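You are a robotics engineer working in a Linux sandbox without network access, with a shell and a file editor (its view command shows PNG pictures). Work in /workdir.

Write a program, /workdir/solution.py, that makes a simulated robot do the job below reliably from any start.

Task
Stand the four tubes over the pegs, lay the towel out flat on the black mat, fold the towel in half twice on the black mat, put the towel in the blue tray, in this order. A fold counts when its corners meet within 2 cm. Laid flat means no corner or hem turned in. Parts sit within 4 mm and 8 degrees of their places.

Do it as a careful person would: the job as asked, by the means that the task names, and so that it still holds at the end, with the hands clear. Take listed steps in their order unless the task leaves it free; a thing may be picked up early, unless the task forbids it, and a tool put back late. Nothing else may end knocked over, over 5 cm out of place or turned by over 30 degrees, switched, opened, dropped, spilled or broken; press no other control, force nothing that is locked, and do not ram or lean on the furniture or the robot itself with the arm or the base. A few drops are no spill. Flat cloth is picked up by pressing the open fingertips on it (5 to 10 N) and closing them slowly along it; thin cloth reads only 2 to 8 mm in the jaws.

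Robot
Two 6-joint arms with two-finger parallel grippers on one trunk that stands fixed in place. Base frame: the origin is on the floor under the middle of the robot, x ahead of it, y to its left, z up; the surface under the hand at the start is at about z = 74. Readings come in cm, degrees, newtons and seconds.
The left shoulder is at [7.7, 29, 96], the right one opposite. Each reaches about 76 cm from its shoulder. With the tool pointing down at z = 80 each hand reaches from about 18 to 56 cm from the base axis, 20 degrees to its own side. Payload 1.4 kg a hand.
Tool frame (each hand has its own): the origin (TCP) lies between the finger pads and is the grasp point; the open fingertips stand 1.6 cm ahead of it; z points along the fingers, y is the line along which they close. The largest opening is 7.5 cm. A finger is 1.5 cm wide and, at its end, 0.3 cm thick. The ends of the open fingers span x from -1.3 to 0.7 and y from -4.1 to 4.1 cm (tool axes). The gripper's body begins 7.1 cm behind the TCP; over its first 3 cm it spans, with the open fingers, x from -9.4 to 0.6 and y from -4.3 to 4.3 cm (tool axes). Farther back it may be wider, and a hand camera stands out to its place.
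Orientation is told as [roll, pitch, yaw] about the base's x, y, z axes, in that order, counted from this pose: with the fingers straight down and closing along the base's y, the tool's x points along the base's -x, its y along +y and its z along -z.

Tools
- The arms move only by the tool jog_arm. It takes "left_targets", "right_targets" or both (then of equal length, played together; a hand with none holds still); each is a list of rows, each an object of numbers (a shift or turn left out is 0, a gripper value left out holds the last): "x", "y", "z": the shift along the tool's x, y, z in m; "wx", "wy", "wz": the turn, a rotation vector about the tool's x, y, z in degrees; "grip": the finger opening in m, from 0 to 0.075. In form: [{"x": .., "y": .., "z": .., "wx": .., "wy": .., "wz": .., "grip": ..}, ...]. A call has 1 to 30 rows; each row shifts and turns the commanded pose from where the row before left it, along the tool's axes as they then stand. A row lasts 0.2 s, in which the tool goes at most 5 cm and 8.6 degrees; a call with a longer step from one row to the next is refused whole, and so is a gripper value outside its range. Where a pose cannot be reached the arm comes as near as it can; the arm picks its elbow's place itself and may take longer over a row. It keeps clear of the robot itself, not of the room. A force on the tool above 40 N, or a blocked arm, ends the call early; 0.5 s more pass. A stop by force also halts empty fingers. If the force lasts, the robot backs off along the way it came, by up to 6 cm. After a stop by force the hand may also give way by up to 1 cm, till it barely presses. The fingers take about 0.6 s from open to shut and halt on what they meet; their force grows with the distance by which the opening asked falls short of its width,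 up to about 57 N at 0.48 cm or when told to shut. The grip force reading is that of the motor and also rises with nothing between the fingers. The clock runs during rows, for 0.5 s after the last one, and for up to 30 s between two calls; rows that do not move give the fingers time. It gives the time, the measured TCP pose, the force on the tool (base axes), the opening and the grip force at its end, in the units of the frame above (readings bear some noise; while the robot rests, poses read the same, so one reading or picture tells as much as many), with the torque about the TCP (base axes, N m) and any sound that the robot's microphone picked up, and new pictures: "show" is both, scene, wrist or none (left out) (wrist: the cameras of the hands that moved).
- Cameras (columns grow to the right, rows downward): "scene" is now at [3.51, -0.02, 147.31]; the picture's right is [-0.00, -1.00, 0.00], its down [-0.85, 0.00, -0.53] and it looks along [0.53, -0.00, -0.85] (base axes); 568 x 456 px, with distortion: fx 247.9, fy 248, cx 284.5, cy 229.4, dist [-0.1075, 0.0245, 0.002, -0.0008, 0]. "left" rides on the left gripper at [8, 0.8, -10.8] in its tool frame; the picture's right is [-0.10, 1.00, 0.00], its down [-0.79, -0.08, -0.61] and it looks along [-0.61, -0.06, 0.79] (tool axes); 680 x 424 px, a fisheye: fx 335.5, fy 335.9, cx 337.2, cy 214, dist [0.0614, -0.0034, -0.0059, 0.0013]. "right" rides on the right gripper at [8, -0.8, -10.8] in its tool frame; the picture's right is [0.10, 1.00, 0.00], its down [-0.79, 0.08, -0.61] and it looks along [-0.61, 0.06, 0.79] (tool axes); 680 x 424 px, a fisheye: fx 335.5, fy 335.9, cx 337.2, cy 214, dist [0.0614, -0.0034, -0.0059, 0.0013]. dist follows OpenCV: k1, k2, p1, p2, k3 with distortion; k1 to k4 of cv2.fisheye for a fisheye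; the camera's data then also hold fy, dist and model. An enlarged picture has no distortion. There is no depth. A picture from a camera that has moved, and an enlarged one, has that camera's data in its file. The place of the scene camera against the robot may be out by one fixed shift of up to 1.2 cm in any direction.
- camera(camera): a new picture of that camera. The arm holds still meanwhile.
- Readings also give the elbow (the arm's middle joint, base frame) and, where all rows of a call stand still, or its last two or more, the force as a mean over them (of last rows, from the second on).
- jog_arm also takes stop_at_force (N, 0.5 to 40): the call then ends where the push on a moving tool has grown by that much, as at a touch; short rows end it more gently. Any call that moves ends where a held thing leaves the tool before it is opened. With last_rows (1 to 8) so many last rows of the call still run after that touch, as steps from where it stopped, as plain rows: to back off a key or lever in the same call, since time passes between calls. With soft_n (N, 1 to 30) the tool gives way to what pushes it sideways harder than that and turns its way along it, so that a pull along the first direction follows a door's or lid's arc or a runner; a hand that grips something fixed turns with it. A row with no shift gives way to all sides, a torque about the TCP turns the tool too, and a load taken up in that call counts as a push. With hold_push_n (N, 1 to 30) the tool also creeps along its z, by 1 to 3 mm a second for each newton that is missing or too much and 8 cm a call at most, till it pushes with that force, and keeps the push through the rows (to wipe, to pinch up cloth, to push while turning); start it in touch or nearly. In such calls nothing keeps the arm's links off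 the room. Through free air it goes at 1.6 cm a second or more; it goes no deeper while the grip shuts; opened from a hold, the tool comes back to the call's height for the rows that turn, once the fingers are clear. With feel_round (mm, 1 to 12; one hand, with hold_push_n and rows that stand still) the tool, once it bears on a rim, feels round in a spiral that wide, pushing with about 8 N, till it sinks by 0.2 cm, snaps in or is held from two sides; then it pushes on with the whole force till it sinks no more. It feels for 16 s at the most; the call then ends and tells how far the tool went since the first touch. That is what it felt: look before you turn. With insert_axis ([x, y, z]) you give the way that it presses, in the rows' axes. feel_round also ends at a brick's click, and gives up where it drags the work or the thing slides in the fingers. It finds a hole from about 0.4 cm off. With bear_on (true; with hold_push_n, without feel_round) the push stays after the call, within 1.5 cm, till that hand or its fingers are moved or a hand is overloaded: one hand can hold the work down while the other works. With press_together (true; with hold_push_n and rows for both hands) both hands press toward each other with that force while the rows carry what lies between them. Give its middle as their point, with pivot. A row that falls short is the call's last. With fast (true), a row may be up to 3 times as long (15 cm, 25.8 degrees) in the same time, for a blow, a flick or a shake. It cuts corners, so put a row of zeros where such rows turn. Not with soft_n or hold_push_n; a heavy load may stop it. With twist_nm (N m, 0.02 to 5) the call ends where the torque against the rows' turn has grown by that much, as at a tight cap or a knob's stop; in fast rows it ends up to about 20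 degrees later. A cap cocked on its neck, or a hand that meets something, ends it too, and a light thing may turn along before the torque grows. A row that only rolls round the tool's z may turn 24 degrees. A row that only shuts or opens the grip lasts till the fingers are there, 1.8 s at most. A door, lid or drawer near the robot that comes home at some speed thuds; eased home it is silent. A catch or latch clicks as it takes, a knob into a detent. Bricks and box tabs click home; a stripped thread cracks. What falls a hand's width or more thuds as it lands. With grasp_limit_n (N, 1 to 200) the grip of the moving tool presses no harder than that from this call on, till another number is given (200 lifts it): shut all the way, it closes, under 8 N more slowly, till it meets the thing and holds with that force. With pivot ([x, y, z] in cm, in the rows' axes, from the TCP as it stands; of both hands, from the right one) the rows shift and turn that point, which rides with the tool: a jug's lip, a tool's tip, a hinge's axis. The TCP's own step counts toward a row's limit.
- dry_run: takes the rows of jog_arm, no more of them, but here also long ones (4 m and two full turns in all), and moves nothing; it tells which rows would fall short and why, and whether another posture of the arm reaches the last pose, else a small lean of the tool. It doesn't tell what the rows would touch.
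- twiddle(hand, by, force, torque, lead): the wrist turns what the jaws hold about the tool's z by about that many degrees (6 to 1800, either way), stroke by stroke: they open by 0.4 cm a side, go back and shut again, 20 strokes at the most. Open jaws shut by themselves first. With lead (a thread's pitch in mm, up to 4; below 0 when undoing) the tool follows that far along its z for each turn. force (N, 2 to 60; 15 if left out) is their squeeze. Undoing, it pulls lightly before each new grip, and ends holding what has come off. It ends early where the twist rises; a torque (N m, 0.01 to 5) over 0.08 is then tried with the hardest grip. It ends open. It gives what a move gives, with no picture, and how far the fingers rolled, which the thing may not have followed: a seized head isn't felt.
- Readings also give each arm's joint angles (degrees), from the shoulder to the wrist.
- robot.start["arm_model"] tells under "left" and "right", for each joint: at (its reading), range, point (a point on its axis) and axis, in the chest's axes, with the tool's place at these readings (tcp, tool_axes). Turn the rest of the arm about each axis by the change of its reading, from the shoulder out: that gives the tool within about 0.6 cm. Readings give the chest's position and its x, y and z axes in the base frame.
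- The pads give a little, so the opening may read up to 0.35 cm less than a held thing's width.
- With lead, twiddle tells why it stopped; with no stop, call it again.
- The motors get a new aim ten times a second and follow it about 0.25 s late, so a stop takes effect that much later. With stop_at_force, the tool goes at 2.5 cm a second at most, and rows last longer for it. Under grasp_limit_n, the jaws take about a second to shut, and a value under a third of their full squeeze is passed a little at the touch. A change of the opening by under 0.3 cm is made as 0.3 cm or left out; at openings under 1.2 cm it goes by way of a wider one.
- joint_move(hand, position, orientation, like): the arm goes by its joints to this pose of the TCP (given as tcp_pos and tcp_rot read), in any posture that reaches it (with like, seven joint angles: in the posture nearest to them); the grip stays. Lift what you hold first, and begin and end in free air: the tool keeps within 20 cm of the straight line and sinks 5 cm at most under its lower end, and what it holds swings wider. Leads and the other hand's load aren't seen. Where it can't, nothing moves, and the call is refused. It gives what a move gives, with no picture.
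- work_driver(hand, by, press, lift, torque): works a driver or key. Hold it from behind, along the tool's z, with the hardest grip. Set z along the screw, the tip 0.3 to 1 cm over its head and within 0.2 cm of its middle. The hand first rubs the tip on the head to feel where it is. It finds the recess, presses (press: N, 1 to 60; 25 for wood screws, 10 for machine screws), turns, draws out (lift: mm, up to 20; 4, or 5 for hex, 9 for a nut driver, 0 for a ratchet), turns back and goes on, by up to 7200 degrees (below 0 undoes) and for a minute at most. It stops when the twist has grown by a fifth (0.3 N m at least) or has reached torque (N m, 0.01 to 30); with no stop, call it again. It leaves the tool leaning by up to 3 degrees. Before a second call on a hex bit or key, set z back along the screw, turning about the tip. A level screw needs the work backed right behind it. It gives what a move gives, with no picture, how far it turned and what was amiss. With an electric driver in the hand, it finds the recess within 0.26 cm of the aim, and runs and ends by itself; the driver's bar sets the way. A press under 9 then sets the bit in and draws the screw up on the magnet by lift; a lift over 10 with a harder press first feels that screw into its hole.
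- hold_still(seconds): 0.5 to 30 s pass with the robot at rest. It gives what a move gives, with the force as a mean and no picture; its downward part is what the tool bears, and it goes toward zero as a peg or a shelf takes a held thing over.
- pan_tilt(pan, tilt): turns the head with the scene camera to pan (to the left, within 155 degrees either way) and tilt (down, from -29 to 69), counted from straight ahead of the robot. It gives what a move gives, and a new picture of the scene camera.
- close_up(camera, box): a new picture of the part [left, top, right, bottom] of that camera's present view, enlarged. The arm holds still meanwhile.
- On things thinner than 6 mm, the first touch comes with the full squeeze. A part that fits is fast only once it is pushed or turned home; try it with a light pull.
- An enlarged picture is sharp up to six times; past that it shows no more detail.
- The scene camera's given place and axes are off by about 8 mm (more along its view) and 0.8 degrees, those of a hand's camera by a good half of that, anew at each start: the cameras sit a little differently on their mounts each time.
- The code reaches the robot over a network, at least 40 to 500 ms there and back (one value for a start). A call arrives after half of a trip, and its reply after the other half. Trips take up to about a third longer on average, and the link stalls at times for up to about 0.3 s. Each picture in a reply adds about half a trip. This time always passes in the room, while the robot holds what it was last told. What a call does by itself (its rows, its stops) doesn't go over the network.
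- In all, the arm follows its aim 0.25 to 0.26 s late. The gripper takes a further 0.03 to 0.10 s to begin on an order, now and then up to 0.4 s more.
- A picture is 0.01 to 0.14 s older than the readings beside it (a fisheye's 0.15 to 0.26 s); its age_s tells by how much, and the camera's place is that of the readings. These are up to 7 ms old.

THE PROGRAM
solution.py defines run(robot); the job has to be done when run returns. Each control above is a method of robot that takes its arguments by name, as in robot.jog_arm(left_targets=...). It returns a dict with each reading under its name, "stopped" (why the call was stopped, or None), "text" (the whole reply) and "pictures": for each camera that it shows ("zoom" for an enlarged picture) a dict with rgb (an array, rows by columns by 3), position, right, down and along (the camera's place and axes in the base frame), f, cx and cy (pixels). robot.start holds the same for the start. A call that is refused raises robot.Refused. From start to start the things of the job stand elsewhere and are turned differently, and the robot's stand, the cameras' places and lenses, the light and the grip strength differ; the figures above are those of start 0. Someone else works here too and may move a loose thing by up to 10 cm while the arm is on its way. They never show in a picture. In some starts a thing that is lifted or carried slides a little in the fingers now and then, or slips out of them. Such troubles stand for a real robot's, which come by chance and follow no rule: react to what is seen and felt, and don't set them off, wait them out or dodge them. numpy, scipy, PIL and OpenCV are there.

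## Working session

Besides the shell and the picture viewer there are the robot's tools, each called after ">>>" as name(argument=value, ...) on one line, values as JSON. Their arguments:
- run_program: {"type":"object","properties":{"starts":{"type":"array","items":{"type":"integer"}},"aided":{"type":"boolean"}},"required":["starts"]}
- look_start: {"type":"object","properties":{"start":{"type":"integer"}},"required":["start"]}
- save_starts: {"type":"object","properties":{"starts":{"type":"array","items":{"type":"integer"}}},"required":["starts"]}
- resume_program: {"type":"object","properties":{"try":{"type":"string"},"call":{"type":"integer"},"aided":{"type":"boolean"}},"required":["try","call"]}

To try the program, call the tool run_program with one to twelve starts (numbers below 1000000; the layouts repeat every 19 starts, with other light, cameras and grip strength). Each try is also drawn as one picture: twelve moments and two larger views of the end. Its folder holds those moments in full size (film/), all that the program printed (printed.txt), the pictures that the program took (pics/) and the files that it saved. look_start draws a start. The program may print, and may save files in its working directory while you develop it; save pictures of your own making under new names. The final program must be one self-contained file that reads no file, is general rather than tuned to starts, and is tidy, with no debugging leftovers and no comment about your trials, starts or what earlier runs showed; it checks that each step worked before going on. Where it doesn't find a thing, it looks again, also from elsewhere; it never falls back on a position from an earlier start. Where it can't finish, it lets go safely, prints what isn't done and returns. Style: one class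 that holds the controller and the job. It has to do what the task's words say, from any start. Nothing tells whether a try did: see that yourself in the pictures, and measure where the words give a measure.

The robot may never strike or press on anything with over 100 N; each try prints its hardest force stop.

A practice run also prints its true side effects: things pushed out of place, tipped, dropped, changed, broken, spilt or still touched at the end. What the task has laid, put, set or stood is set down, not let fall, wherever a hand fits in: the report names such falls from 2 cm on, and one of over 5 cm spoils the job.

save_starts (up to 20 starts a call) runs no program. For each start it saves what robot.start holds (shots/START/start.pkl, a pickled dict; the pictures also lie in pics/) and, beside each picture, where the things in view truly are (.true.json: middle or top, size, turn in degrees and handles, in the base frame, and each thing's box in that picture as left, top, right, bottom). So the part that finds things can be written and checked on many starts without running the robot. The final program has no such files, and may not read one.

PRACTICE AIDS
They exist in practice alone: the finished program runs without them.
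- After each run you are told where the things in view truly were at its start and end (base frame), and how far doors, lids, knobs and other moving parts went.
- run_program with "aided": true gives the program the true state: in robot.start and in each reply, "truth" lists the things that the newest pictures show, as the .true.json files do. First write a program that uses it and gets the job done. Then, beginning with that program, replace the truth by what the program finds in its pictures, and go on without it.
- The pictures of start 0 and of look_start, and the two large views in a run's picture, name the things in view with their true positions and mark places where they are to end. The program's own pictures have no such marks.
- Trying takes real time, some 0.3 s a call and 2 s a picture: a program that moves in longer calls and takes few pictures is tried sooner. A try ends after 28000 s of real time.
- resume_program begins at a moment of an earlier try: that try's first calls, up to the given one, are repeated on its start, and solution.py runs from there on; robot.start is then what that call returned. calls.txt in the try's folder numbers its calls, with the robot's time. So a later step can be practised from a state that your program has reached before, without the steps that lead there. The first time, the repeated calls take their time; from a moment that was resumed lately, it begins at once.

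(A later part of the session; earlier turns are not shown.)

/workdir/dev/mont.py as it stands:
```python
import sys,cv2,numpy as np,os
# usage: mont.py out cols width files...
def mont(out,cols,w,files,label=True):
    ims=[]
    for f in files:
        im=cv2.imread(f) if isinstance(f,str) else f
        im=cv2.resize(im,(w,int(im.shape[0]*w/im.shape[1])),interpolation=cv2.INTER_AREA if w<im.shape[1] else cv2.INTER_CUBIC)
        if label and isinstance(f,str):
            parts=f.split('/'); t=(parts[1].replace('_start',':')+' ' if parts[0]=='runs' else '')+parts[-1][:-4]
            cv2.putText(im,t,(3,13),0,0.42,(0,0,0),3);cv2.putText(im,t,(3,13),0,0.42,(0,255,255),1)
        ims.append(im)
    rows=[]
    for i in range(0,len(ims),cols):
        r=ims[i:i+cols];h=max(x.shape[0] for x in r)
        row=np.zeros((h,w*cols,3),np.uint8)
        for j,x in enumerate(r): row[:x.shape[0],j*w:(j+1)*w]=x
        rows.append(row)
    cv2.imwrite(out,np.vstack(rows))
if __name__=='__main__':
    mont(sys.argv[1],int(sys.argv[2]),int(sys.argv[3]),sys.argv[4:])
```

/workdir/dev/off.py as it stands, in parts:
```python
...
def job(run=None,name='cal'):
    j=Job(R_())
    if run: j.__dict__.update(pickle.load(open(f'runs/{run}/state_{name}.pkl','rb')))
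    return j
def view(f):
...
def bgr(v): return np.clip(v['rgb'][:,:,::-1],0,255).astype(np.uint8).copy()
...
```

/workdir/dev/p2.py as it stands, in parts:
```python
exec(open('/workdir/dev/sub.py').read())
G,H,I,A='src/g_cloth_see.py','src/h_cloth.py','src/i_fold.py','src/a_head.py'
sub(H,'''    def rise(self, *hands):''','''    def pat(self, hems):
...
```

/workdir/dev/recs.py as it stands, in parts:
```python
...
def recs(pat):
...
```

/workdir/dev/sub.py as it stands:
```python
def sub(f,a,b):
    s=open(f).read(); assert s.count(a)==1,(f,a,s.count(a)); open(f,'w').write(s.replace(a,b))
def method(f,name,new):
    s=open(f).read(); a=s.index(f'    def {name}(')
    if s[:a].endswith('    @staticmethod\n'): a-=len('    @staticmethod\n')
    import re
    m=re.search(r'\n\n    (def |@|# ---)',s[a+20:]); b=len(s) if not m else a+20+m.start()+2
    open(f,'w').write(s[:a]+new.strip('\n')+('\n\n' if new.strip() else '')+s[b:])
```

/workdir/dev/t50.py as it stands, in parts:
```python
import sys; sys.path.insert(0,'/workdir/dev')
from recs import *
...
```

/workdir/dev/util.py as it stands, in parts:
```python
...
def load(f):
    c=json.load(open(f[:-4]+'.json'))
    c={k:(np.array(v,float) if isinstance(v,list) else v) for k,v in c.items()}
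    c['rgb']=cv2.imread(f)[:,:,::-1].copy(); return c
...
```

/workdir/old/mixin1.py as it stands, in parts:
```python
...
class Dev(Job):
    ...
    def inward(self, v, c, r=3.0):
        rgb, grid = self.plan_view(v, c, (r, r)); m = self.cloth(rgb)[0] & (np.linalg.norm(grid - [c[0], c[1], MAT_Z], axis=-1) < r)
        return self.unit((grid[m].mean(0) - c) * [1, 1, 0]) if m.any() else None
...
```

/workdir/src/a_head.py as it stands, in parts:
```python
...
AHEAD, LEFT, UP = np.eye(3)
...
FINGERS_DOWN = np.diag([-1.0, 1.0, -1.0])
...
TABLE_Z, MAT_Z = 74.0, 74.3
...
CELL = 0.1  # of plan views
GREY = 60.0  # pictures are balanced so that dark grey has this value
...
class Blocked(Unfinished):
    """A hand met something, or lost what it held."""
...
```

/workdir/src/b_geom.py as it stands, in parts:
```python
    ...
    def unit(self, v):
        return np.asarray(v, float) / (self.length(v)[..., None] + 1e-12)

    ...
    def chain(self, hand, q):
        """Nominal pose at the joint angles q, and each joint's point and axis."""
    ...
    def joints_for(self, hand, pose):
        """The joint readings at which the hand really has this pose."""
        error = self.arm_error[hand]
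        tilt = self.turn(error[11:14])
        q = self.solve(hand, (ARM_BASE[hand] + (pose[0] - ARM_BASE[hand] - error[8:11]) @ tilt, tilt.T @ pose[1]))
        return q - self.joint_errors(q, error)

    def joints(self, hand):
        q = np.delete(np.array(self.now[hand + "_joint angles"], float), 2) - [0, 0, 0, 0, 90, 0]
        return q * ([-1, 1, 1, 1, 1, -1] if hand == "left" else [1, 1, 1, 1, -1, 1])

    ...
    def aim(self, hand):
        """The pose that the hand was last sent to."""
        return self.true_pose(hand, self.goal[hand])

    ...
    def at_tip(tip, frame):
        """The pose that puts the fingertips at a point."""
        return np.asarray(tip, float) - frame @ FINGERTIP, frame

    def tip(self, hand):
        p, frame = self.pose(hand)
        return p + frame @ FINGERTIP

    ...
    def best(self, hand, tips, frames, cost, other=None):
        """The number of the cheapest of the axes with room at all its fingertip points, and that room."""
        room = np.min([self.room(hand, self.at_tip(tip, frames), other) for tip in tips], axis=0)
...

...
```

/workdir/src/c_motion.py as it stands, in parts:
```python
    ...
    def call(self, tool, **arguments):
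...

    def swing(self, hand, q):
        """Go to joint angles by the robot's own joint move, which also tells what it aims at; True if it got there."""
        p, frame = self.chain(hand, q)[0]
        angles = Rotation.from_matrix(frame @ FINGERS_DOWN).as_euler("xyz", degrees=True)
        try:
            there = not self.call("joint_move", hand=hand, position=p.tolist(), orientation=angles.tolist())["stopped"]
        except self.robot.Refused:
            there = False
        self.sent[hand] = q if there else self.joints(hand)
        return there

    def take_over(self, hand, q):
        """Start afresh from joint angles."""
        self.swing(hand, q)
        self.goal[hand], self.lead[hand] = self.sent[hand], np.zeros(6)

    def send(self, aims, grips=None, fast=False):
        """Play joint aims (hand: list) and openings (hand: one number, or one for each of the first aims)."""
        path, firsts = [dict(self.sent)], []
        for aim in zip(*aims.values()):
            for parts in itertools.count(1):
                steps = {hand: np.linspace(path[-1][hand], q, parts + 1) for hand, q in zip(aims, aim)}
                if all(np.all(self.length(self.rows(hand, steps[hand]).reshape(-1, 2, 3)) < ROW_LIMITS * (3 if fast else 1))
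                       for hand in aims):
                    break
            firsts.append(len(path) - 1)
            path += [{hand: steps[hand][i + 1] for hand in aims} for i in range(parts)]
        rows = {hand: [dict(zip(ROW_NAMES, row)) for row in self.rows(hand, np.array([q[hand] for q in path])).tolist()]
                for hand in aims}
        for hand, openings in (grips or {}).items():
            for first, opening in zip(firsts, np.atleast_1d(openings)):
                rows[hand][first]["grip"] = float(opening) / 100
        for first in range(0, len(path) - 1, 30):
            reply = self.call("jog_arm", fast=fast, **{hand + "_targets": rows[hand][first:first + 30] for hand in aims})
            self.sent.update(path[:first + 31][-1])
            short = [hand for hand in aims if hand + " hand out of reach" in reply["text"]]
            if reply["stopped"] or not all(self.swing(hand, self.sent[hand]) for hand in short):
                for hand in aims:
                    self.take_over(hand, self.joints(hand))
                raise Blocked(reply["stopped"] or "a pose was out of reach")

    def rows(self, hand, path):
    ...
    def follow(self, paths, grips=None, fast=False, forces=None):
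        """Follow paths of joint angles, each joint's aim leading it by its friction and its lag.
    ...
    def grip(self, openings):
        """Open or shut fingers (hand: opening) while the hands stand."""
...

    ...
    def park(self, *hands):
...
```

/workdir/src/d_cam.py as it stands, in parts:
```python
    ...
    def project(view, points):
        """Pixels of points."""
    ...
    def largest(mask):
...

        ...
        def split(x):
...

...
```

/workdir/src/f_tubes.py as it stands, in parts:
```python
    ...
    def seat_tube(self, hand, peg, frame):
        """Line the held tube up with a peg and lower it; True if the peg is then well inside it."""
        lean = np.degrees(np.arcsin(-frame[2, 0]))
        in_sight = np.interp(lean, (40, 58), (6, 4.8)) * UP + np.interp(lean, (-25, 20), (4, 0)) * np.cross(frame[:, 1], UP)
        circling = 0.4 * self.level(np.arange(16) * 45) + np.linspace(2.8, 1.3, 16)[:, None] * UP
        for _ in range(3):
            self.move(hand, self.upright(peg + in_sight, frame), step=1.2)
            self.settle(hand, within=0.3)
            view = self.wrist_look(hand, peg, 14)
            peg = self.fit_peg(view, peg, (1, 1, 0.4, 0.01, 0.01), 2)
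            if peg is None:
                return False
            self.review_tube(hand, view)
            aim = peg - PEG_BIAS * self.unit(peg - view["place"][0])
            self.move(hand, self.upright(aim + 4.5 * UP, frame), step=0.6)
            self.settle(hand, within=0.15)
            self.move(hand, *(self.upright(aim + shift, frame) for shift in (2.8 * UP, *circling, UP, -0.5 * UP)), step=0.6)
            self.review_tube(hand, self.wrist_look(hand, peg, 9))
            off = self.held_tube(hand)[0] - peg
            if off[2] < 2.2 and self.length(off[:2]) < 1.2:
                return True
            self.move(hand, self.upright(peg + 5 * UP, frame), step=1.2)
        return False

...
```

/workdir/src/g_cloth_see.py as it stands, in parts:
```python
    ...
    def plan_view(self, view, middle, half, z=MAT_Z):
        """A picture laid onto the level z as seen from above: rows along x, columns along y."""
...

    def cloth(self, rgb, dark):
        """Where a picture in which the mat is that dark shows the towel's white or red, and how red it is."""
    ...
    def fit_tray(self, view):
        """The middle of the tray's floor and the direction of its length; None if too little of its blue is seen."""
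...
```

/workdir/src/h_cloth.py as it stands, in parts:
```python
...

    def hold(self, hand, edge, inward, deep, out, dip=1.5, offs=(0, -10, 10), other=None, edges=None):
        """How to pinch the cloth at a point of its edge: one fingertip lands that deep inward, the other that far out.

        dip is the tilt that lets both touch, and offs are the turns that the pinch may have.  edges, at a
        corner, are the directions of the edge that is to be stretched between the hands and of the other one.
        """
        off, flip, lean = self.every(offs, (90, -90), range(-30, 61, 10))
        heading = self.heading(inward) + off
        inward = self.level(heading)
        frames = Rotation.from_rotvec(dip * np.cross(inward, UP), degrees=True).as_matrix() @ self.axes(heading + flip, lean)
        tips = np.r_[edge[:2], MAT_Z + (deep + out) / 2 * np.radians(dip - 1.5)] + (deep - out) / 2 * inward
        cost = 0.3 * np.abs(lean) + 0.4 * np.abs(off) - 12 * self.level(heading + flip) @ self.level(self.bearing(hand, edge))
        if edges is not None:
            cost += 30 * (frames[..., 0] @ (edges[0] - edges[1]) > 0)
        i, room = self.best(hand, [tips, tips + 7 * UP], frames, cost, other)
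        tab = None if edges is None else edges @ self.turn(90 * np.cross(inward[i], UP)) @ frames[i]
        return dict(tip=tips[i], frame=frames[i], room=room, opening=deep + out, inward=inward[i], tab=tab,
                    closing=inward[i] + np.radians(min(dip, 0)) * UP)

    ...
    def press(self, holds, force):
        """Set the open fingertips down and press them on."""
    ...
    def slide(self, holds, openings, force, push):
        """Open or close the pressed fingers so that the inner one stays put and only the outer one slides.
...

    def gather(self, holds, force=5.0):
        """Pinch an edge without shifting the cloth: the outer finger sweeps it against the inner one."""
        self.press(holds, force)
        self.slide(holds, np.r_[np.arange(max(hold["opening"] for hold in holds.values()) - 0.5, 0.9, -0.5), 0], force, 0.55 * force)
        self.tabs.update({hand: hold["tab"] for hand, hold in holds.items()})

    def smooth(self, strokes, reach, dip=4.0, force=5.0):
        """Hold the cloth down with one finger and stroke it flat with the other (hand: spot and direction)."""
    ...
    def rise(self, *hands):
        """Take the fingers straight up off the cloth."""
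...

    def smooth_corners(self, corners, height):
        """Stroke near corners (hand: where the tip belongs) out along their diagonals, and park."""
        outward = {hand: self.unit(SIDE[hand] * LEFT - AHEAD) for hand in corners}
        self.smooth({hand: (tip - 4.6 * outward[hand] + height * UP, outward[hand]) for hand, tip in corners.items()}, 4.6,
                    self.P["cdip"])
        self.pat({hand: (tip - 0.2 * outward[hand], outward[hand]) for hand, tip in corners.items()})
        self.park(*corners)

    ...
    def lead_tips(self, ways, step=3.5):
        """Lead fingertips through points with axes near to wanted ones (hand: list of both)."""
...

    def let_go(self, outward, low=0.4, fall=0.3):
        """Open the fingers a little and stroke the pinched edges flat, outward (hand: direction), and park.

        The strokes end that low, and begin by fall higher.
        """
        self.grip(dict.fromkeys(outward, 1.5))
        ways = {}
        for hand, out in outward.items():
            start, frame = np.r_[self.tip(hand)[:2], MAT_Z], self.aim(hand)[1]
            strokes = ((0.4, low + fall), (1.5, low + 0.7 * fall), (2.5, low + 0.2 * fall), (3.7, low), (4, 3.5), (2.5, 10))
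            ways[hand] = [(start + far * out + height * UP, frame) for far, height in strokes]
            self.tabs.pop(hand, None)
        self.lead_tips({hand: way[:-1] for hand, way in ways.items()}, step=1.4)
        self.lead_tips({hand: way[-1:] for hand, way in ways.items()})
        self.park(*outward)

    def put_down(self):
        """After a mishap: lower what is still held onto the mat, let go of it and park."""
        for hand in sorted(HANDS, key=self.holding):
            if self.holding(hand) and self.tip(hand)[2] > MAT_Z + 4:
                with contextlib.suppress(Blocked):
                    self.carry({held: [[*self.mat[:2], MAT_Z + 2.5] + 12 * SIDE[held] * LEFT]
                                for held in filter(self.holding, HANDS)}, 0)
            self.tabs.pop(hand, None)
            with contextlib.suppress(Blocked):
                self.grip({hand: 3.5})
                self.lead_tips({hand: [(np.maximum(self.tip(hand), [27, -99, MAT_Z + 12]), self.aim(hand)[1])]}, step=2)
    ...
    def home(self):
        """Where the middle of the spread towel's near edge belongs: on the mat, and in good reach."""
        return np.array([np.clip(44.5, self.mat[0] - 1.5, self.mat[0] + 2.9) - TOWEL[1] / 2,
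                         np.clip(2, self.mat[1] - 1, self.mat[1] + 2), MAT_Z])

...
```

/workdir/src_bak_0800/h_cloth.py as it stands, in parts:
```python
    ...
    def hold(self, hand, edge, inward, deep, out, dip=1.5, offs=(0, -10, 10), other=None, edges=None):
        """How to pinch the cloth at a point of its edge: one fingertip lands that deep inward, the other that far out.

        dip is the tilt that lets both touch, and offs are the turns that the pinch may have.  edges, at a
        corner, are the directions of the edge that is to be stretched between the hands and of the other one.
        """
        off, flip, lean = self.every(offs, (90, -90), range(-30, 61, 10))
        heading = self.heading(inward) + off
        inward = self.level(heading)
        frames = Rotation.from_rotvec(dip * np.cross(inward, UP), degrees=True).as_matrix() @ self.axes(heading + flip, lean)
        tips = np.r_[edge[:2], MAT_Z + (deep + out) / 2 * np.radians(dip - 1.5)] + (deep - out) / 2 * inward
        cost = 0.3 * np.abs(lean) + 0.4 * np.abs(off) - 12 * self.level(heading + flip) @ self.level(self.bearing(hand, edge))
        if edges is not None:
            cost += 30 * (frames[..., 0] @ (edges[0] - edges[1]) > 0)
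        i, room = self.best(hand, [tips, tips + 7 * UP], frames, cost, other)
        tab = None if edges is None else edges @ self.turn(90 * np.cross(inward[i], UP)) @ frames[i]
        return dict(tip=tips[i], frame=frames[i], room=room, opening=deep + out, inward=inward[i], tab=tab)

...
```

```bash
cd /workdir && cat dev/sub.py && cat > /tmp/ed1.py <<'E'
import sys; sys.path.insert(0,'/workdir/dev')
from sub import *
C,H,I,G='src/c_motion.py','src/h_cloth.py','src/i_fold.py','src/g_cloth_see.py'
s=open(C).read()
a=s.index('    def swing('); b=s.index('    def send(')
s=s[:a]+'''    def take_over(self, hand, q):
        """Start afresh from joint angles, reached by the robot's own joint move, which tells it what to aim at."""
        p, frame = self.chain(hand, q)[0]
        angles = Rotation.from_matrix(frame @ FINGERS_DOWN).as_euler("xyz", degrees=True)
        try:
            there = not self.call("joint_move", hand=hand, position=p.tolist(), orientation=angles.tolist(),
                                  like=list(self.now[hand + "_joint angles"]))["stopped"]
        except self.robot.Refused:
            there = False
        self.sent[hand] = self.goal[hand] = q if there else self.joints(hand)
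        self.lead[hand] = np.zeros(6)

'''+s[b:]
open(C,'w').write(s)
sub(C,'def send(self, aims, grips=None, fast=False):','def send(self, aims, grips=None, fast=False, again=True):')
sub(C,'''            short = [hand for hand in aims if hand + " hand out of reach" in reply["text"]]
            if reply["stopped"] or not all(self.swing(hand, self.sent[hand]) for hand in short):
                for hand in aims:
                    self.take_over(hand, self.joints(hand))
                raise Blocked(reply["stopped"] or "a pose was out of reach")
''','''            if reply["stopped"] or "hand out of reach" in reply["text"]:
                goals, rest = dict(self.goal), path[min(first + 30, len(path) - 1):]
                for hand in aims:
                    self.take_over(hand, self.joints(hand))
                if reply["stopped"] or not again:
                    raise Blocked(reply["stopped"] or "a pose was out of reach")
                self.goal = goals
                self.send({hand: [q[hand] for q in rest] for hand in aims}, again=False)
                return
''')
sub(H,'''offs=(0, -10, 10), other=None, edges=None):
        """How to pinch the cloth at a point of its edge: one fingertip lands that deep inward, the other that far out.

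        dip is the tilt that lets both touch, and offs are the turns that the pinch may have.  edges, at a
        corner, are the directions of the edge that is to be stretched between the hands and of the other one.
        """''','''offs=(0, -10, 10), other=None, edges=None, via=()):
        """How to pinch the cloth at a point of its edge: one fingertip lands that deep inward, the other that far out.

        dip is the tilt that lets both touch, and offs are the turns that the pinch may have.  edges, at a
        corner, are the directions of the edge that is to be stretched between the hands and of the other one.
        via are points to which the fingertips are to go later.
        """''')
sub(H,"i, room = self.best(hand, [tips, tips + 7 * UP], frames, cost, other)","i, room = self.best(hand, [tips, tips + 7 * UP, *via], frames, cost, other)")
sub(H,'''inward=inward[i], tab=tab,
                    closing=inward[i] + np.radians(min(dip, 0)) * UP)''','inward=inward[i], tab=tab)')
method(H,'slide','''    def slide(self, holds, ways, openings, force, push):
        """Press the fingers on and slide them along short ways (hand: vector) while they go through the openings.

        push is the first guess of the force that this takes; it is corrected by how far they get.
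        """
        self.press(holds, force)
        along = {hand: self.unit(way * [1, 1, 0]) for hand, way in ways.items()}
        tips = {hand: hold["tip"] + (self.tip(hand) - hold["tip"]) @ along[hand] * along[hand] for hand, hold in holds.items()}
        pushes = dict.fromkeys(holds, push)
        for opening in openings:
            tips = {hand: tip + ways[hand] / len(openings) for hand, tip in tips.items()}
            paths = {hand: [self.joints_for(hand, self.at_tip(tips[hand], hold["frame"]))] for hand, hold in holds.items()}
            forces = {hand: pushes[hand] * along[hand] - force * UP for hand in holds}
            try:
                self.follow(paths, dict.fromkeys(holds, opening), forces=forces)
            except Blocked:  # cloth that shifts between the fingers is taken for lost
                self.follow(paths, dict.fromkeys(holds, opening), forces=forces)
            for hand in holds:
                pushes[hand] = np.clip(pushes[hand] + 3 * (tips[hand] - self.tip(hand)) @ along[hand], -force, 2 * force)
        self.follow({hand: [self.joints_for(hand, self.at_tip(self.tip(hand), hold["frame"]))] for hand, hold in holds.items()})
''')
method(H,'gather','''    def gather(self, holds, force=5.0):
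        """Pinch an edge without shifting the cloth: the inner finger stays put, and the outer one sweeps the edge up."""
        opening = max(hold["opening"] for hold in holds.values())
        self.slide(holds, {hand: (opening - 0.6) / 2 * hold["inward"] for hand, hold in holds.items()},
                   np.r_[np.linspace(opening, 0.6, int(2 * opening))[1:-1], 0], force, 0.55 * force)
        self.tabs.update({hand: hold["tab"] for hand, hold in holds.items()})
''')
method(H,'smooth','''    def smooth(self, strokes, reach, dip=3.5, force=5.0):
        """Hold the cloth down with one finger and stroke it flat with the other (hand: spot and direction)."""
        holds = {hand: self.hold(hand, spot, -out, 0, 0.6, -dip, offs=(0, -15, 15)) for hand, (spot, out) in strokes.items()}
        for hand, hold in holds.items():
            hold["tip"][2] = strokes[hand][0][2]
        self.slide(holds, {hand: (reach - 0.6) / 2 * (np.radians(dip) * UP - hold["inward"]) for hand, hold in holds.items()},
                   np.linspace(0.6, reach, int(reach) + 1)[1:], force, 0.3 * force)
        self.rise(*holds)

    def drag(self, shifts, force=4.0):
        """Shift the uppermost layer of cloth with a fingertip (hand: spot and shift), and park."""
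        holds = {hand: self.hold(hand, spot, shift, 0.3, 0.3, offs=range(-90, 91, 15)) for hand, (spot, shift) in shifts.items()}
        for hand, hold in holds.items():
            hold["tip"][2] = shifts[hand][0][2]
        self.slide(holds, {hand: shift for hand, (_, shift) in shifts.items()}, [0.6] * 4, force, 0.5 * force)
        self.rise(*holds)
        self.park(*holds)
''')
sub(H,''', 4.6,
                    self.P["cdip"])''',', 4.6)')
method(H,'let_go','''    def let_go(self, outward, low=0.4, fall=0.3):
        """Open the fingers a little and stroke the pinched edges flat, outward (hand: direction), and park.

        The strokes end that low, and begin by fall higher.
        """
        self.grip(dict.fromkeys(outward, 1.5))
        ways = {}
        for hand, out in outward.items():
            start, frame = np.r_[self.tip(hand)[:2], MAT_Z], self.aim(hand)[1]
            strokes = ((0.4, low + fall), (1.5, low + 0.7 * fall), (2.5, low + 0.2 * fall), (3.7, low), (4, 3.5))
            ways[hand] = [(start + far * out + height * UP, frame) for far, height in strokes]
        self.lead_tips(ways, step=1.4)
        self.shed(*outward)

    def shed(self, *hands):
        """Open the fingers wide and raise them, pointing down, so that no cloth stays on them; then park."""
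        ways = {}
        for hand in hands:
            self.tabs.pop(hand, None)
            frame = self.aim(hand)[1]
            upright = Rotation.align_vectors([-UP], [frame[:, 2]])[0].as_matrix() @ frame
            ways[hand] = [(np.r_[np.clip(self.tip(hand)[:2], [29, -99], [54, 99]), MAT_Z + 15], upright)]
        self.grip(dict.fromkeys(hands, 4.5))
        self.lead_tips(ways)
        self.park(*hands)
''')
sub(H,'''            self.tabs.pop(hand, None)
            with contextlib.suppress(Blocked):
                self.grip({hand: 3.5})
                self.lead_tips({hand: [(np.maximum(self.tip(hand), [27, -99, MAT_Z + 12]), self.aim(hand)[1])]}, step=2)
            with contextlib.suppress(Blocked):
                self.park(hand)
''','''            for _ in range(3):
                with contextlib.suppress(Blocked):
                    self.grip({hand: 3})
                    self.rise(hand)
                    self.shed(hand)
                    break
''')
sub(H,"self.mat[0] - 1.5, self.mat[0] + 2.9)","self.mat[0] - 2.4, self.mat[0] + 2.9)")
E
python3 /tmp/ed1.py; grep -n "closing" src/*.py
```

```text
def sub(f,a,b):
    s=open(f).read(); assert s.count(a)==1,(f,a,s.count(a)); open(f,'w').write(s.replace(a,b))
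def method(f,name,new):
    s=open(f).read(); a=s.index(f'    def {name}(')
    if s[:a].endswith('    @staticmethod\n'): a-=len('    @staticmethod\n')
    import re
    m=re.search(r'\n\n    (def |@|# ---)',s[a+20:]); b=len(s) if not m else a+20+m.start()+2
    open(f,'w').write(s[:a]+new.strip('\n')+('\n\n' if new.strip() else '')+s[b:])
src/e_tubes_see.py:94:        brown = ndimage.binary_closing((over_red < -0.22) & (amber > 0.7), iterations=2)
src/g_cloth_see.py:15:        cloth = ndimage.binary_fill_holes(ndimage.binary_closing(ndimage.binary_opening(pale | red), iterations=2))
src/h_cloth.py:49:        except Blocked:  # cloth that shifts between the closing fingers is taken for lost
```

```bash
cd /workdir && grep -l '"tag": "tray"' runs/*/log.txt | head -30 | tr '\n' ' '; cat > dev/t52.py <<'E'
exec(open('/workdir/dev/off.py').read())
from recs import recs
import src_patch
E
cat > dev/t52.py <<'E'
exec(open('/workdir/dev/off.py').read())
from recs import recs
n=0
for name,d in recs('109*')+recs('10[0-8]*'):
    if 'tray' not in d or d['tray'].get('true') is None: continue
    x=d['tray']; t=x['true']; fs=sorted(glob.glob(x['run']+'/v/*.png')); a=d['fold2']['call']
    fs=[f for f in fs if a<int(os.path.basename(f)[:4])<=x['call'] and not f.endswith('_z.png')]
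    out=[]
    for f in fs[:2]:
        v=view(f); j=job(); j.mat=v['mat']
        for z in (75.1,76.2):
            TRAY_RIM=2*z-TABLE_Z; r=j.fit_tray(v)
            out.append((v['camera'],z,None if r is None else (r[0]-t[:3])[:2].round(1).tolist()))
    print(name,out); n+=1
    if n>13: break
E
python3 dev/t52.py
```

```text
runs/109_start57/log.txt runs/109_start58/log.txt runs/109_start59/log.txt runs/109_start60/log.txt runs/109_start61/log.txt runs/109_start62/log.txt runs/109_start63/log.txt runs/109_start64/log.txt runs/109_start65/log.txt runs/109_start66/log.txt runs/109_start67/log.txt runs/109_start68/log.txt 57.0 [('scene', 75.1, [0.3, -0.0]), ('scene', 76.2, [0.0, -0.6]), ('left', 75.1, [1.2, -0.0]), ('left', 76.2, [0.3, -0.3])]
57.1 [('scene', 75.1, [0.3, -0.2]), ('scene', 76.2, [0.0, -0.5]), ('left', 75.1, [1.2, 0.1]), ('left', 76.2, [0.0, -0.2])]
58.0 [('scene', 75.1, [0.1, -0.0]), ('scene', 76.2, [-0.2, -0.3]), ('left', 75.1, [1.0, -0.0]), ('left', 76.2, [0.1, -0.3])]
59.0 [('scene', 75.1, [0.3, -0.0]), ('scene', 76.2, [0.0, -0.3]), ('left', 75.1, [1.2, -0.0]), ('left', 76.2, [0.0, -0.3])]
60.0 [('scene', 75.1, [0.2, -0.2]), ('scene', 76.2, [-0.1, -0.5]), ('left', 75.1, [1.1, -0.2]), ('left', 76.2, [-0.1, -0.2])]
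61.0 [('scene', 75.1, [0.3, 0.1]), ('scene', 76.2, [0.0, -0.2]), ('left', 75.1, [1.2, 0.1]), ('left', 76.2, [0.3, -0.2])]
62.0 [('scene', 75.1, [10.4, -0.3]), ('scene', 76.2, [10.1, -0.9]), ('left', 75.1, [16.1, -3.9]), ('left', 76.2, [14.6, -4.2])]
63.1 [('scene', 75.1, [0.5, -0.3]), ('scene', 76.2, [-0.1, -0.6]), ('left', 75.1, [1.7, 0.0]), ('left', 76.2, [0.5, -0.3])]
63.2 [('scene', 75.1, [0.3, -0.1]), ('scene', 76.2, [0.0, -0.4]), ('left', 75.1, [1.5, -0.1]), ('left', 76.2, [0.6, -0.4])]
64.0 [('scene', 75.1, [0.2, 0.1]), ('scene', 76.2, [-0.4, -0.5]), ('left', 75.1, [1.1, 0.1]), ('left', 76.2, [0.2, -0.2])]
65.0 [('scene', 75.1, [0.3, 0.1]), ('scene', 76.2, [0.0, -0.2]), ('left', 75.1, [1.2, 0.1]), ('left', 76.2, [0.3, -0.2])]
66.0 [('scene', 75.1, [0.4, -0.2]), ('scene', 76.2, [-0.2, -0.5]), ('left', 75.1, [1.3, 0.1]), ('left', 76.2, [0.4, -0.2])]
67.0 [('scene', 75.1, [0.3, -0.2]), ('scene', 76.2, [-0.3, -0.5]), ('left', 75.1, [1.2, 0.1]), ('left', 76.2, [0.3, -0.2])]
67.1 [('scene', 75.1, [0.3, -0.2]), ('scene', 76.2, [-0.3, -0.5]), ('left', 75.1, [1.2, -0.2]), ('left', 76.2, [0.3, -0.2])]
```

```bash
cd /workdir && cat > dev/t53.py <<'E'
exec(open('/workdir/dev/off.py').read())
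rows=[]
for r in sorted(glob.glob('runs/130_*')+glob.glob('runs/109_*')+glob.glob('runs/06[5-9]_*')):
    if not os.path.exists(r+'/state_cal.pkl'): continue
    j=job(r[5:]); n=0
    for f in sorted(glob.glob(r+'/v/*_z.pkl')):
        v=pickle.load(open(f,'rb'))
        if v['camera']!='scene' or v['mat'] is None: continue
        middle, half = np.array([50, j.mat[1] + 4, TABLE_Z + 2.5]), np.array([32, 45, 0])
        px=j.project(v,middle+np.array([[0,40,0],[0,-35,0]]))
        if px[0,0]<0 or px[1,0]>1200 or v['cx']<0: continue
        v=view(f)
        if px[1,0]>v['rgb'].shape[1]: continue
        rgb,grid=j.plan_view(v,middle,half,middle[2]); red=j.cloth(rgb,GREY)[1]; out=[]
        T=[t for t in v['truth'] or [] if t['name']=='towel']
        for th in (0.2,0.14,0.1):
            stripes = ndimage.binary_opening(red > th) & (grid[..., 1] < j.wall)
            patch = j.largest(ndimage.distance_transform_edt(~stripes) < 2.5 / CELL) & stripes
            rest=stripes&~patch; p2=j.largest(ndimage.distance_transform_edt(~rest) < 2.5 / CELL) & rest if rest.any() else rest
            out.append(f"{patch.sum()*CELL**2:5.1f}/{p2.sum()*CELL**2:4.1f} "+(str((np.percentile(grid[patch],(2,98),axis=0).mean(0)-T[0]['centre'])[:2].round(0)) if patch.any() and T else '-'))
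        print(f[5:-4],*out); n+=1
        if n>=2: break
E
python3 dev/t53.py
```

```text
065_start38/v/0060_scene_z   6.1/ 0.4 [ 1. -3.]  19.2/ 0.1 [ 1. -1.]  44.8/ 2.6 [ 1. -0.]
065_start39/v/0060_scene_z   6.6/ 3.8 [ 0. -3.]  25.9/ 4.1 [-0. -1.]  52.1/ 4.3 [-0. -1.]
065_start40/v/0060_scene_z  10.8/ 0.0 [ 0. -1.]  35.2/ 0.2 [ 1. -0.]  61.5/ 4.6 [ 1. -0.]
065_start41/v/0060_scene_z  10.3/ 4.1 [ 1. -1.]  36.8/ 4.3 [ 1. -1.]  65.5/17.9 [ 1. -1.]
065_start42/v/0051_scene_z   4.5/ 1.2 [ 4. -0.]  13.8/ 0.1 [ 3. -0.]  31.3/ 0.5 [ 1. -1.]
065_start42/v/0054_scene_z   0.1/ 0.0 [-34. -61.]   0.1/ 0.0 [-34. -61.]   0.1/ 0.0 [-34. -61.]
065_start43/v/0060_scene_z   8.6/ 0.6 [-0. -2.]  26.1/ 0.7 [-0.  0.]  48.8/ 0.7 [0. 0.]
065_start44/v/0060_scene_z   6.4/ 0.6 [ 2. -2.]  22.4/ 0.0 [ 1. -0.]  47.7/ 1.1 [ 1. -0.]
065_start44/v/0082_scene_z   6.1/ 0.7 [ 2. -3.]  22.0/ 0.1 [ 2. -0.]  48.9/ 1.1 [ 1. -0.]
065_start45/v/0060_scene_z   8.7/ 0.9 [-0. -4.]  29.9/ 0.9 [ 0. -2.]  55.3/ 1.1 [ 0. -2.]
065_start46/v/0060_scene_z   7.0/ 0.4 [ 2. -3.]  26.6/ 0.0 [ 2. -1.]  51.4/ 1.0 [ 2. -1.]
065_start47/v/0060_scene_z   7.1/ 2.8 [-0. -3.]  20.7/ 3.0 [-1. -1.]  46.7/ 4.0 [-0. -1.]
109_start57/v/0060_scene_z   6.5/ 0.7 [ 1. -3.]  22.9/ 0.7 [ 0. -1.]  47.2/ 0.7 [ 0. -0.]
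109_start57/v/0254_scene_z   6.9/ 0.4 [ 0. -1.]  23.9/ 0.4 [-0. -1.]  39.0/ 0.5 [-1. -0.]
109_start58/v/0060_scene_z   9.2/ 1.3 [ 0. -1.]  37.6/ 2.7 [ 0. -1.]  71.3/19.6 [ 0. -0.]
109_start59/v/0060_scene_z   7.8/ 0.4 [ 0. -4.]  25.2/ 0.2 [ 1. -1.]  50.1/ 0.2 [ 1. -1.]
109_start60/v/0060_scene_z   5.8/ 3.8 [ 1. -4.]  16.7/ 4.2 [ 1. -1.]  42.6/ 4.5 [ 1. -1.]
109_start61/v/0060_scene_z   7.4/ 7.6 [ 2. -1.]  22.9/12.2 [ 0. -1.]  52.4/12.8 [ 1. -1.]
109_start62/v/0060_scene_z   7.5/ 0.8 [ 0. -3.]  28.5/ 0.9 [ 0. -0.]  52.7/ 0.9 [ 0. -0.]
109_start62/v/0089_scene_z   8.1/ 0.8 [ 0. -1.]  28.4/ 0.9 [ 0. -1.]  54.3/ 0.9 [ 0. -1.]
109_start63/v/0060_scene_z   7.0/ 0.7 [ 2. -1.]  24.2/ 0.0 [ 1. -1.]  48.0/ 8.6 [ 1. -1.]
109_start63/v/0324_scene_z   6.0/ 0.0 [1. 0.]  23.7/ 0.0 [0. 0.]  39.4/15.3 [0. 0.]
109_start64/v/0060_scene_z   6.8/ 2.0 [ 1. -3.]  20.9/ 2.0 [ 0. -1.]  45.5/ 2.1 [ 1. -0.]
109_start64/v/0085_scene_z   6.8/ 2.0 [ 0. -3.]  20.8/ 2.0 [ 1. -1.]  48.1/ 2.1 [ 1. -1.]
109_start65/v/0060_scene_z   5.5/ 0.4 [ 2. -3.]  13.8/ 0.0 [ 1. -1.]  38.7/ 0.0 [ 2. -1.]
109_start66/v/0060_scene_z   8.4/ 1.1 [-0. -3.]  26.6/ 1.2 [ 0. -0.]  51.6/ 1.4 [ 1. -0.]
109_start66/v/0635_scene_z   9.9/ 1.1 [1. 2.]  25.4/ 1.1 [-1. -1.]  47.9/ 1.4 [-1. -1.]
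109_start67/v/0060_scene_z   7.2/ 0.0 [ 0. -3.]  23.5/ 0.0 [ 0. -0.]  49.9/ 0.0 [ 1. -0.]
109_start67/v/0082_scene_z   7.3/ 0.1 [-0. -3.]  24.8/ 0.0 [1. 0.]  54.5/ 0.0 [1. 0.]
109_start68/v/0060_scene_z   5.5/ 0.3 [ 2. -3.]  13.1/ 0.4 [ 1. -0.]  27.8/ 0.4 [ 2. -0.]
109_start68/v/0084_scene_z   6.3/ 3.5 [ 2. -3.]  14.8/ 3.7 [ 2. -1.]  29.7/ 0.4 [ 2. -1.]
130_start120/v/0048_scene_z   5.6/ 0.6 [ 3. -3.]  17.5/ 0.0 [ 2. -1.]  41.2/ 2.0 [ 2. -1.]
130_start121/v/0060_scene_z   7.5/ 2.0 [ 1. -3.]  29.1/ 2.0 [ 1. -2.]  55.7/ 2.3 [ 1. -1.]
130_start121/v/0083_scene_z   6.9/ 2.1 [ 1. -4.]  29.2/ 2.1 [ 1. -1.]  60.2/ 2.4 [ 1. -1.]
130_start122/v/0060_scene_z   7.3/ 0.7 [ 2. -3.]  25.1/ 0.0 [ 2. -1.]  49.2/ 0.0 [ 2. -1.]
130_start123/v/0060_scene_z   6.8/ 2.6 [-1. -3.]  21.8/ 2.9 [-0. -0.]  48.9/ 2.9 [-0. -1.]
130_start124/v/0060_scene_z   6.2/ 3.0 [ 0. -4.]  15.6/ 3.2 [-0. -1.]  40.3/12.2 [ 1. -1.]
130_start124/v/0085_scene_z   5.2/ 3.7 [ 0. -4.]  16.8/ 4.0 [ 1. -1.]  43.9/13.3 [ 1. -1.]
130_start125/v/0060_scene_z   7.0/ 0.8 [ 1. -3.]  26.7/ 2.4 [ 0. -0.]  50.7/ 2.5 [ 1. -1.]
130_start125/v/0085_scene_z   8.0/ 2.1 [ 1. -3.]  27.8/ 2.5 [ 1. -1.]  52.5/ 2.6 [ 1. -1.]
130_start126/v/0060_scene_z   6.5/ 0.2 [ 0. -3.]  20.6/ 0.2 [ 0. -1.]  44.8/28.2 [ 1. -0.]
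130_start126/v/0076_scene_z   5.8/ 4.7 [0. 7.]  25.7/ 0.5 [1. 2.]  50.1/29.7 [1. 2.]
130_start127/v/0060_scene_z   6.1/ 0.0 [-1. -2.]  13.7/ 0.0 [-1. -2.]  35.1/ 0.1 [-0. -0.]
130_start127/v/0085_scene_z   4.6/ 0.0 [-0. -2.]  11.7/ 0.0 [-1. -1.]  35.1/ 0.1 [ 0. -0.]
130_start128/v/0060_scene_z   7.0/ 0.2 [ 2. -3.]  27.3/ 0.0 [ 1. -1.]  54.1/ 8.3 [ 1. -1.]
130_start129/v/0051_scene_z   7.8/ 0.2 [ 2. -4.]  26.9/ 0.2 [ 2. -1.]  51.1/ 8.0 [ 2. -1.]
130_start130/v/0060_scene_z   5.0/ 0.0 [ 1. -3.]   9.4/ 0.0 [ 1. -2.]  29.4/ 0.0 [ 1. -0.]
130_start131/v/0060_scene_z   9.6/ 3.2 [-1. -1.]  32.3/ 3.5 [-0.  0.]  59.3/10.5 [0. 0.]
```

```bash
cd /workdir && cat > dev/t54.py <<'E'
exec(open('/workdir/dev/off.py').read())
ims=[]
for f in ['109_start61/v/0060','130_start126/v/0060','109_start58/v/0060','065_start42/v/0051','065_start42/v/0054','130_start130/v/0060']:
    j=job(f.split('/')[0]); v=view('runs/'+f+'_scene_z')
    middle, half = np.array([50, j.mat[1] + 4, TABLE_Z + 2.5]), np.array([32, 45, 0])
    rgb,grid=j.plan_view(v,middle,half,middle[2]); cl,red=j.cloth(rgb,GREY)
    im=bgr(dict(rgb=rgb)); im[ndimage.binary_opening(red>0.1)& (grid[..., 1] < j.wall)]=(255,0,255); ims.append(im[::-1,::-1].copy())
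mont('pics/m.png',3,600,ims)
E
python3 dev/t54.py
```

```text
(no output)
```

View /workdir/pics/m.png

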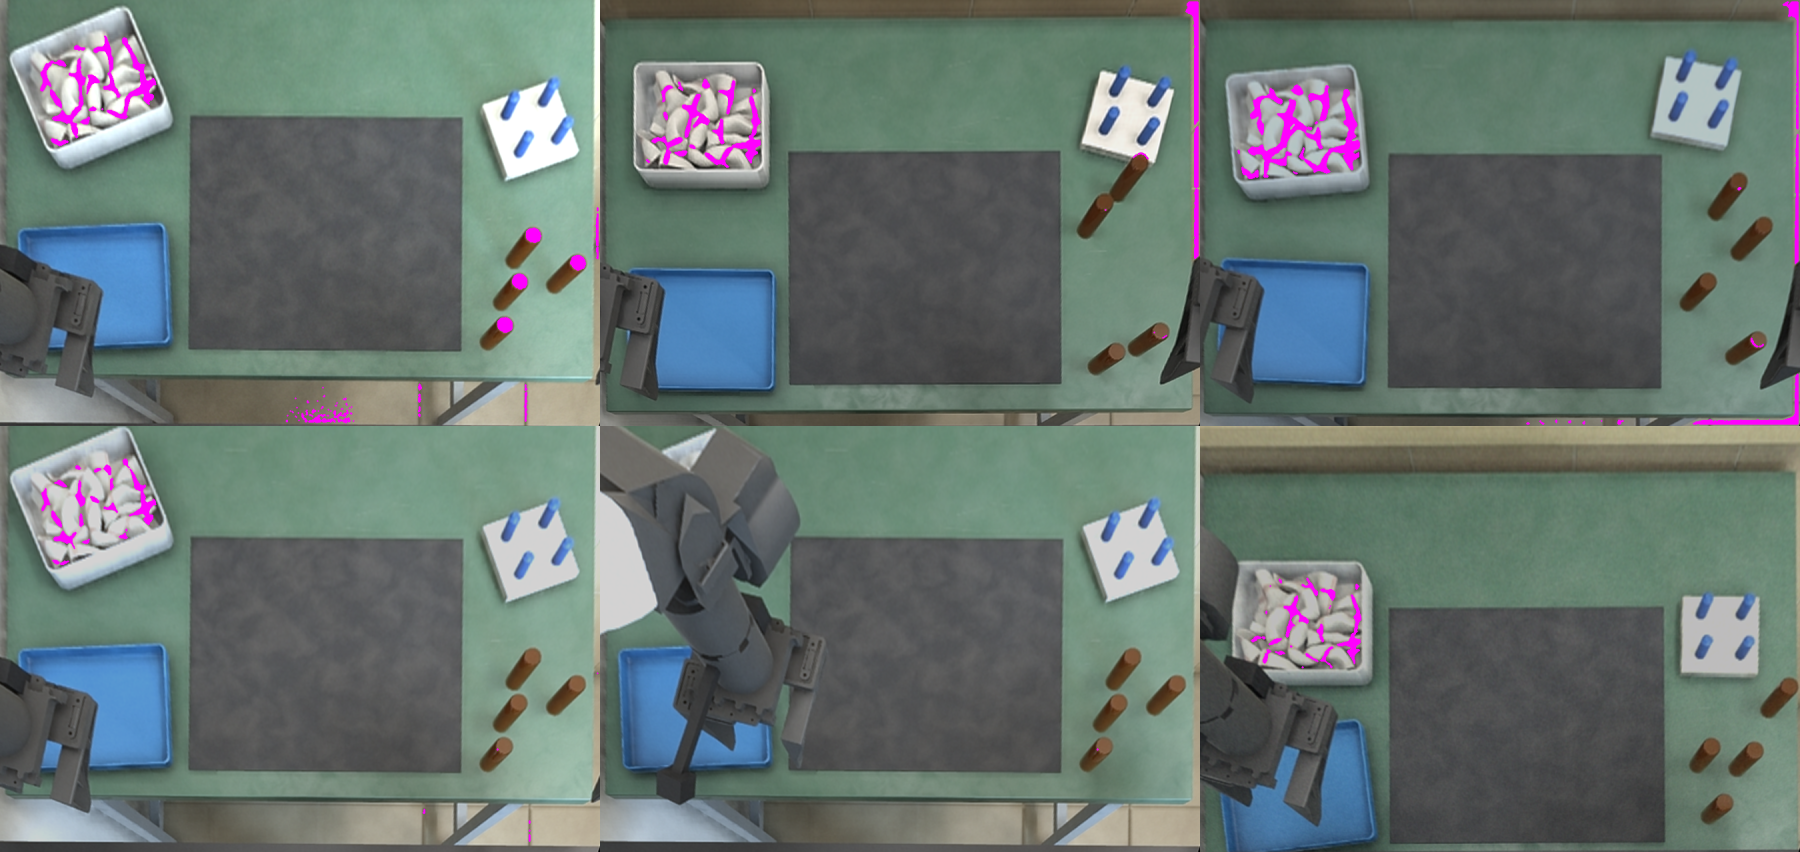

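```bash
cd /workdir && cat > dev/t55.py <<'E'
import glob,pickle,numpy as np,sys
for r in sorted(glob.glob('/workdir/runs/'+sys.argv[1])):
    last={}; 
    for f in sorted(glob.glob(r+'/v/*scene*.pkl')):
        v=pickle.load(open(f,'rb')); T={}
        for t in v.get('truth') or []:
            p=t.get('middle') or t.get('centre') or t.get('top')
            if p is not None and t['name'] not in('towel','tray'): T.setdefault(t['name'],[]).append(np.array(p))
        for n,ps in T.items():
            if n in last and (n!='rinsed tube' or len(ps)==len(last[n][0])==4):
                d=max(min(np.linalg.norm(p-q) for q in last[n][0]) for p in ps)
                if d>2.5 and (n!='rinsed tube' or '-t' in sys.argv): print(r[-12:],n,round(d,1),last[n][1],f[-18:-4])
            last[n]=(ps,f[-18:-4])
E
python3 dev/t55.py '0[3-9]*' ; python3 dev/t55.py '1*' -t
```

```text
063_start106 peg drainer 2.7 v/0059_scene_z v/0067_scene_z
/065_start41 peg drainer 5.3 v/0227_scene_z v/0248_scene_z
/109_start59 rinsed tube 4.3 v/0169_scene_z v/0191_scene_z
/109_start59 rinsed tube 5.7 v/0236_scene_z v/0262_scene_z
/109_start62 blue tray 10.1 2/v/0295_scene v/0316_scene_z
/109_start64 rinsed tube 4.4 v/0241_scene_z v/0267_scene_z
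```

```bash
cd /workdir && ls runs/109_start62/v/0{29,30,31}*.png runs/065_start41/v/02[2-4]*.png; awk -F'[[ ]' '$2>=285 && $2<=320' runs/109_start62/log.txt | cut -c1-330; awk -F'[[ ]' '$2>=225 && $2<=250' runs/065_start41/log.txt | cut -c1-250; python3 dev/mont.py pics/m.png 3 600 runs/109_start62/v/0{29,30,31}*.png runs/065_start41/v/02[2-4]*.png
```

```text
runs/065_start41/v/0227_scene_z.png
runs/065_start41/v/0248_scene_z.png
runs/109_start62/v/0294_scene_z.png
runs/109_start62/v/0295_scene.png
runs/109_start62/v/0307_left.png
runs/109_start62/v/0314_left.png
runs/109_start62/v/0316_scene_z.png
runs/109_start62/v/0317_scene_z.png
[285 t=575.5 rt=946] PINCH True room 3.7 at [29.56 14.81 74.43] left tip [29.96 14.2  75.58] err [ 0.22 -0.34  0.06] z [-0.16 -0.1  -0.98] x [-0.99  0.01  0.16] F [ 0.2  1.  -5. ] w 0.41 g 54.8
[294 t=595.8 rt=998] shot v/0294_scene_z fold2 [[20.9, 7.9, 74.5], [18.3, 30.1, 95.5], [18.8, 29.9, 94.8], [21.8, 8.9, 74.6]] 0.32 [30.67  0.88 29.29  1.35]
[294 t=595.8 rt=998] corners 140 [([20.9, 8.3], np.float64(0.5), np.float64(-0.1))]
[294 t=595.8 rt=998] REC {"tag": "fold2", "round": 0, "P": {"short": 2.3, "low1": 0.5, "extra": 0.8, "deep": 1.6, "out": 0.6, "dip": 5, "force": 4}, "pic": "v/0294_scene_z", "L": [[21.8, 8.9, 74.6], [20.9, 7.9, 74.5], [18.3, 30.1, 95.5], [18.8, 29.9, 94.8]], "T": [20.8, 10.0, 74.3], "area": 140.4}
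[294 t=595.8 rt=998] SAVED fold20
[304 t=614.3 rt=1058] PINCH True room 2.8 at [24.37 21.4  74.37] left tip [24.26 21.51 76.37] err [-0.04  0.06 -0.28] z [-0.49 -0.07 -0.87] x [-0.87  0.04  0.49] F [ 3.8 -0.1 -5. ] w 0.57 g 51.9
[314 t=633.5 rt=1129] REC {"tag": "tray", "round": 0, "P": {"short": 2.3, "low1": 0.5, "extra": 0.8, "deep": 1.6, "out": 0.6, "dip": 5, "force": 4}, "pic": "v/0314_left", "L": [[39.7, 27.5, 74.6], [39.8, 25.3, 74.1], [15.7, 17.9, 74.2], [15.5, 18.1, 74.0]], "T": null, "area": 151.2, "p": [35.8, 29.8, 74.4], "yaw": 176.0, "true":
[314 t=633.5 rt=1129] SAVED tray0
[316 t=635.5 rt=1131] shot v/0316_scene_z see [[39.8, 25.3, 74.1], [15.7, 17.9, 74.2], [15.5, 18.1, 74.0], [39.7, 27.5, 74.6]] 0.38 [25.21  0.35 25.97  2.26]
[316 t=635.5 rt=1131] corners 11 []
[227 t=408.1 rt=698] shot v/0227_scene_z see [[55.5, -18.9, 74.7], [56.2, 13.8, 74.4], [30.4, 15.7, 74.4], [31.5, -15.9, 75.5]] 0.99 [32.71 25.86 31.65 24.19]
[227 t=408.1 rt=698] corners 847 [([56.2, 13.7], np.float64(0.6), np.float64(0.1)), ([30.2, 15.8], np.float64(0.8), np.float64(0.2)), ([55.9, -19.1], np.float64(1.0), np.float64(0.4)), ([30.4, -17.3], np.float64(2.1), np.float64(1.0))]
[239 t=428.9 rt=722] ODD jog_arm {'stopped': 'stopped in row 4 (right hand): the held thing left the tool; the commanded pose is now the measured one', 'stopped in row 4 (right hand)': 'the held thing left the tool; the commanded pose is now the meas
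[241 t=430.7 rt=725] BLOCKED stopped in row 4 (right hand): the held thing left the tool; the commanded pose is now the measured one
[248 t=445.1 rt=743] shot v/0248_scene_z see [[55.3, -19.2, 75.0], [54.9, 13.7, 74.5], [30.4, 15.7, 74.4], [31.5, -15.9, 75.5]] 0.99 [32.91 24.57 31.65 24.02]
[248 t=445.1 rt=743] corners 845 [([30.2, 15.7], np.float64(0.6), np.float64(0.1)), ([55.5, 14.0], np.float64(0.8), np.float64(0.2)), ([56.0, -19.4], np.float64(1.1), np.float64(0.3)), ([30.3, -17.3], np.float64(2.1), np.float64(1.1))]
```

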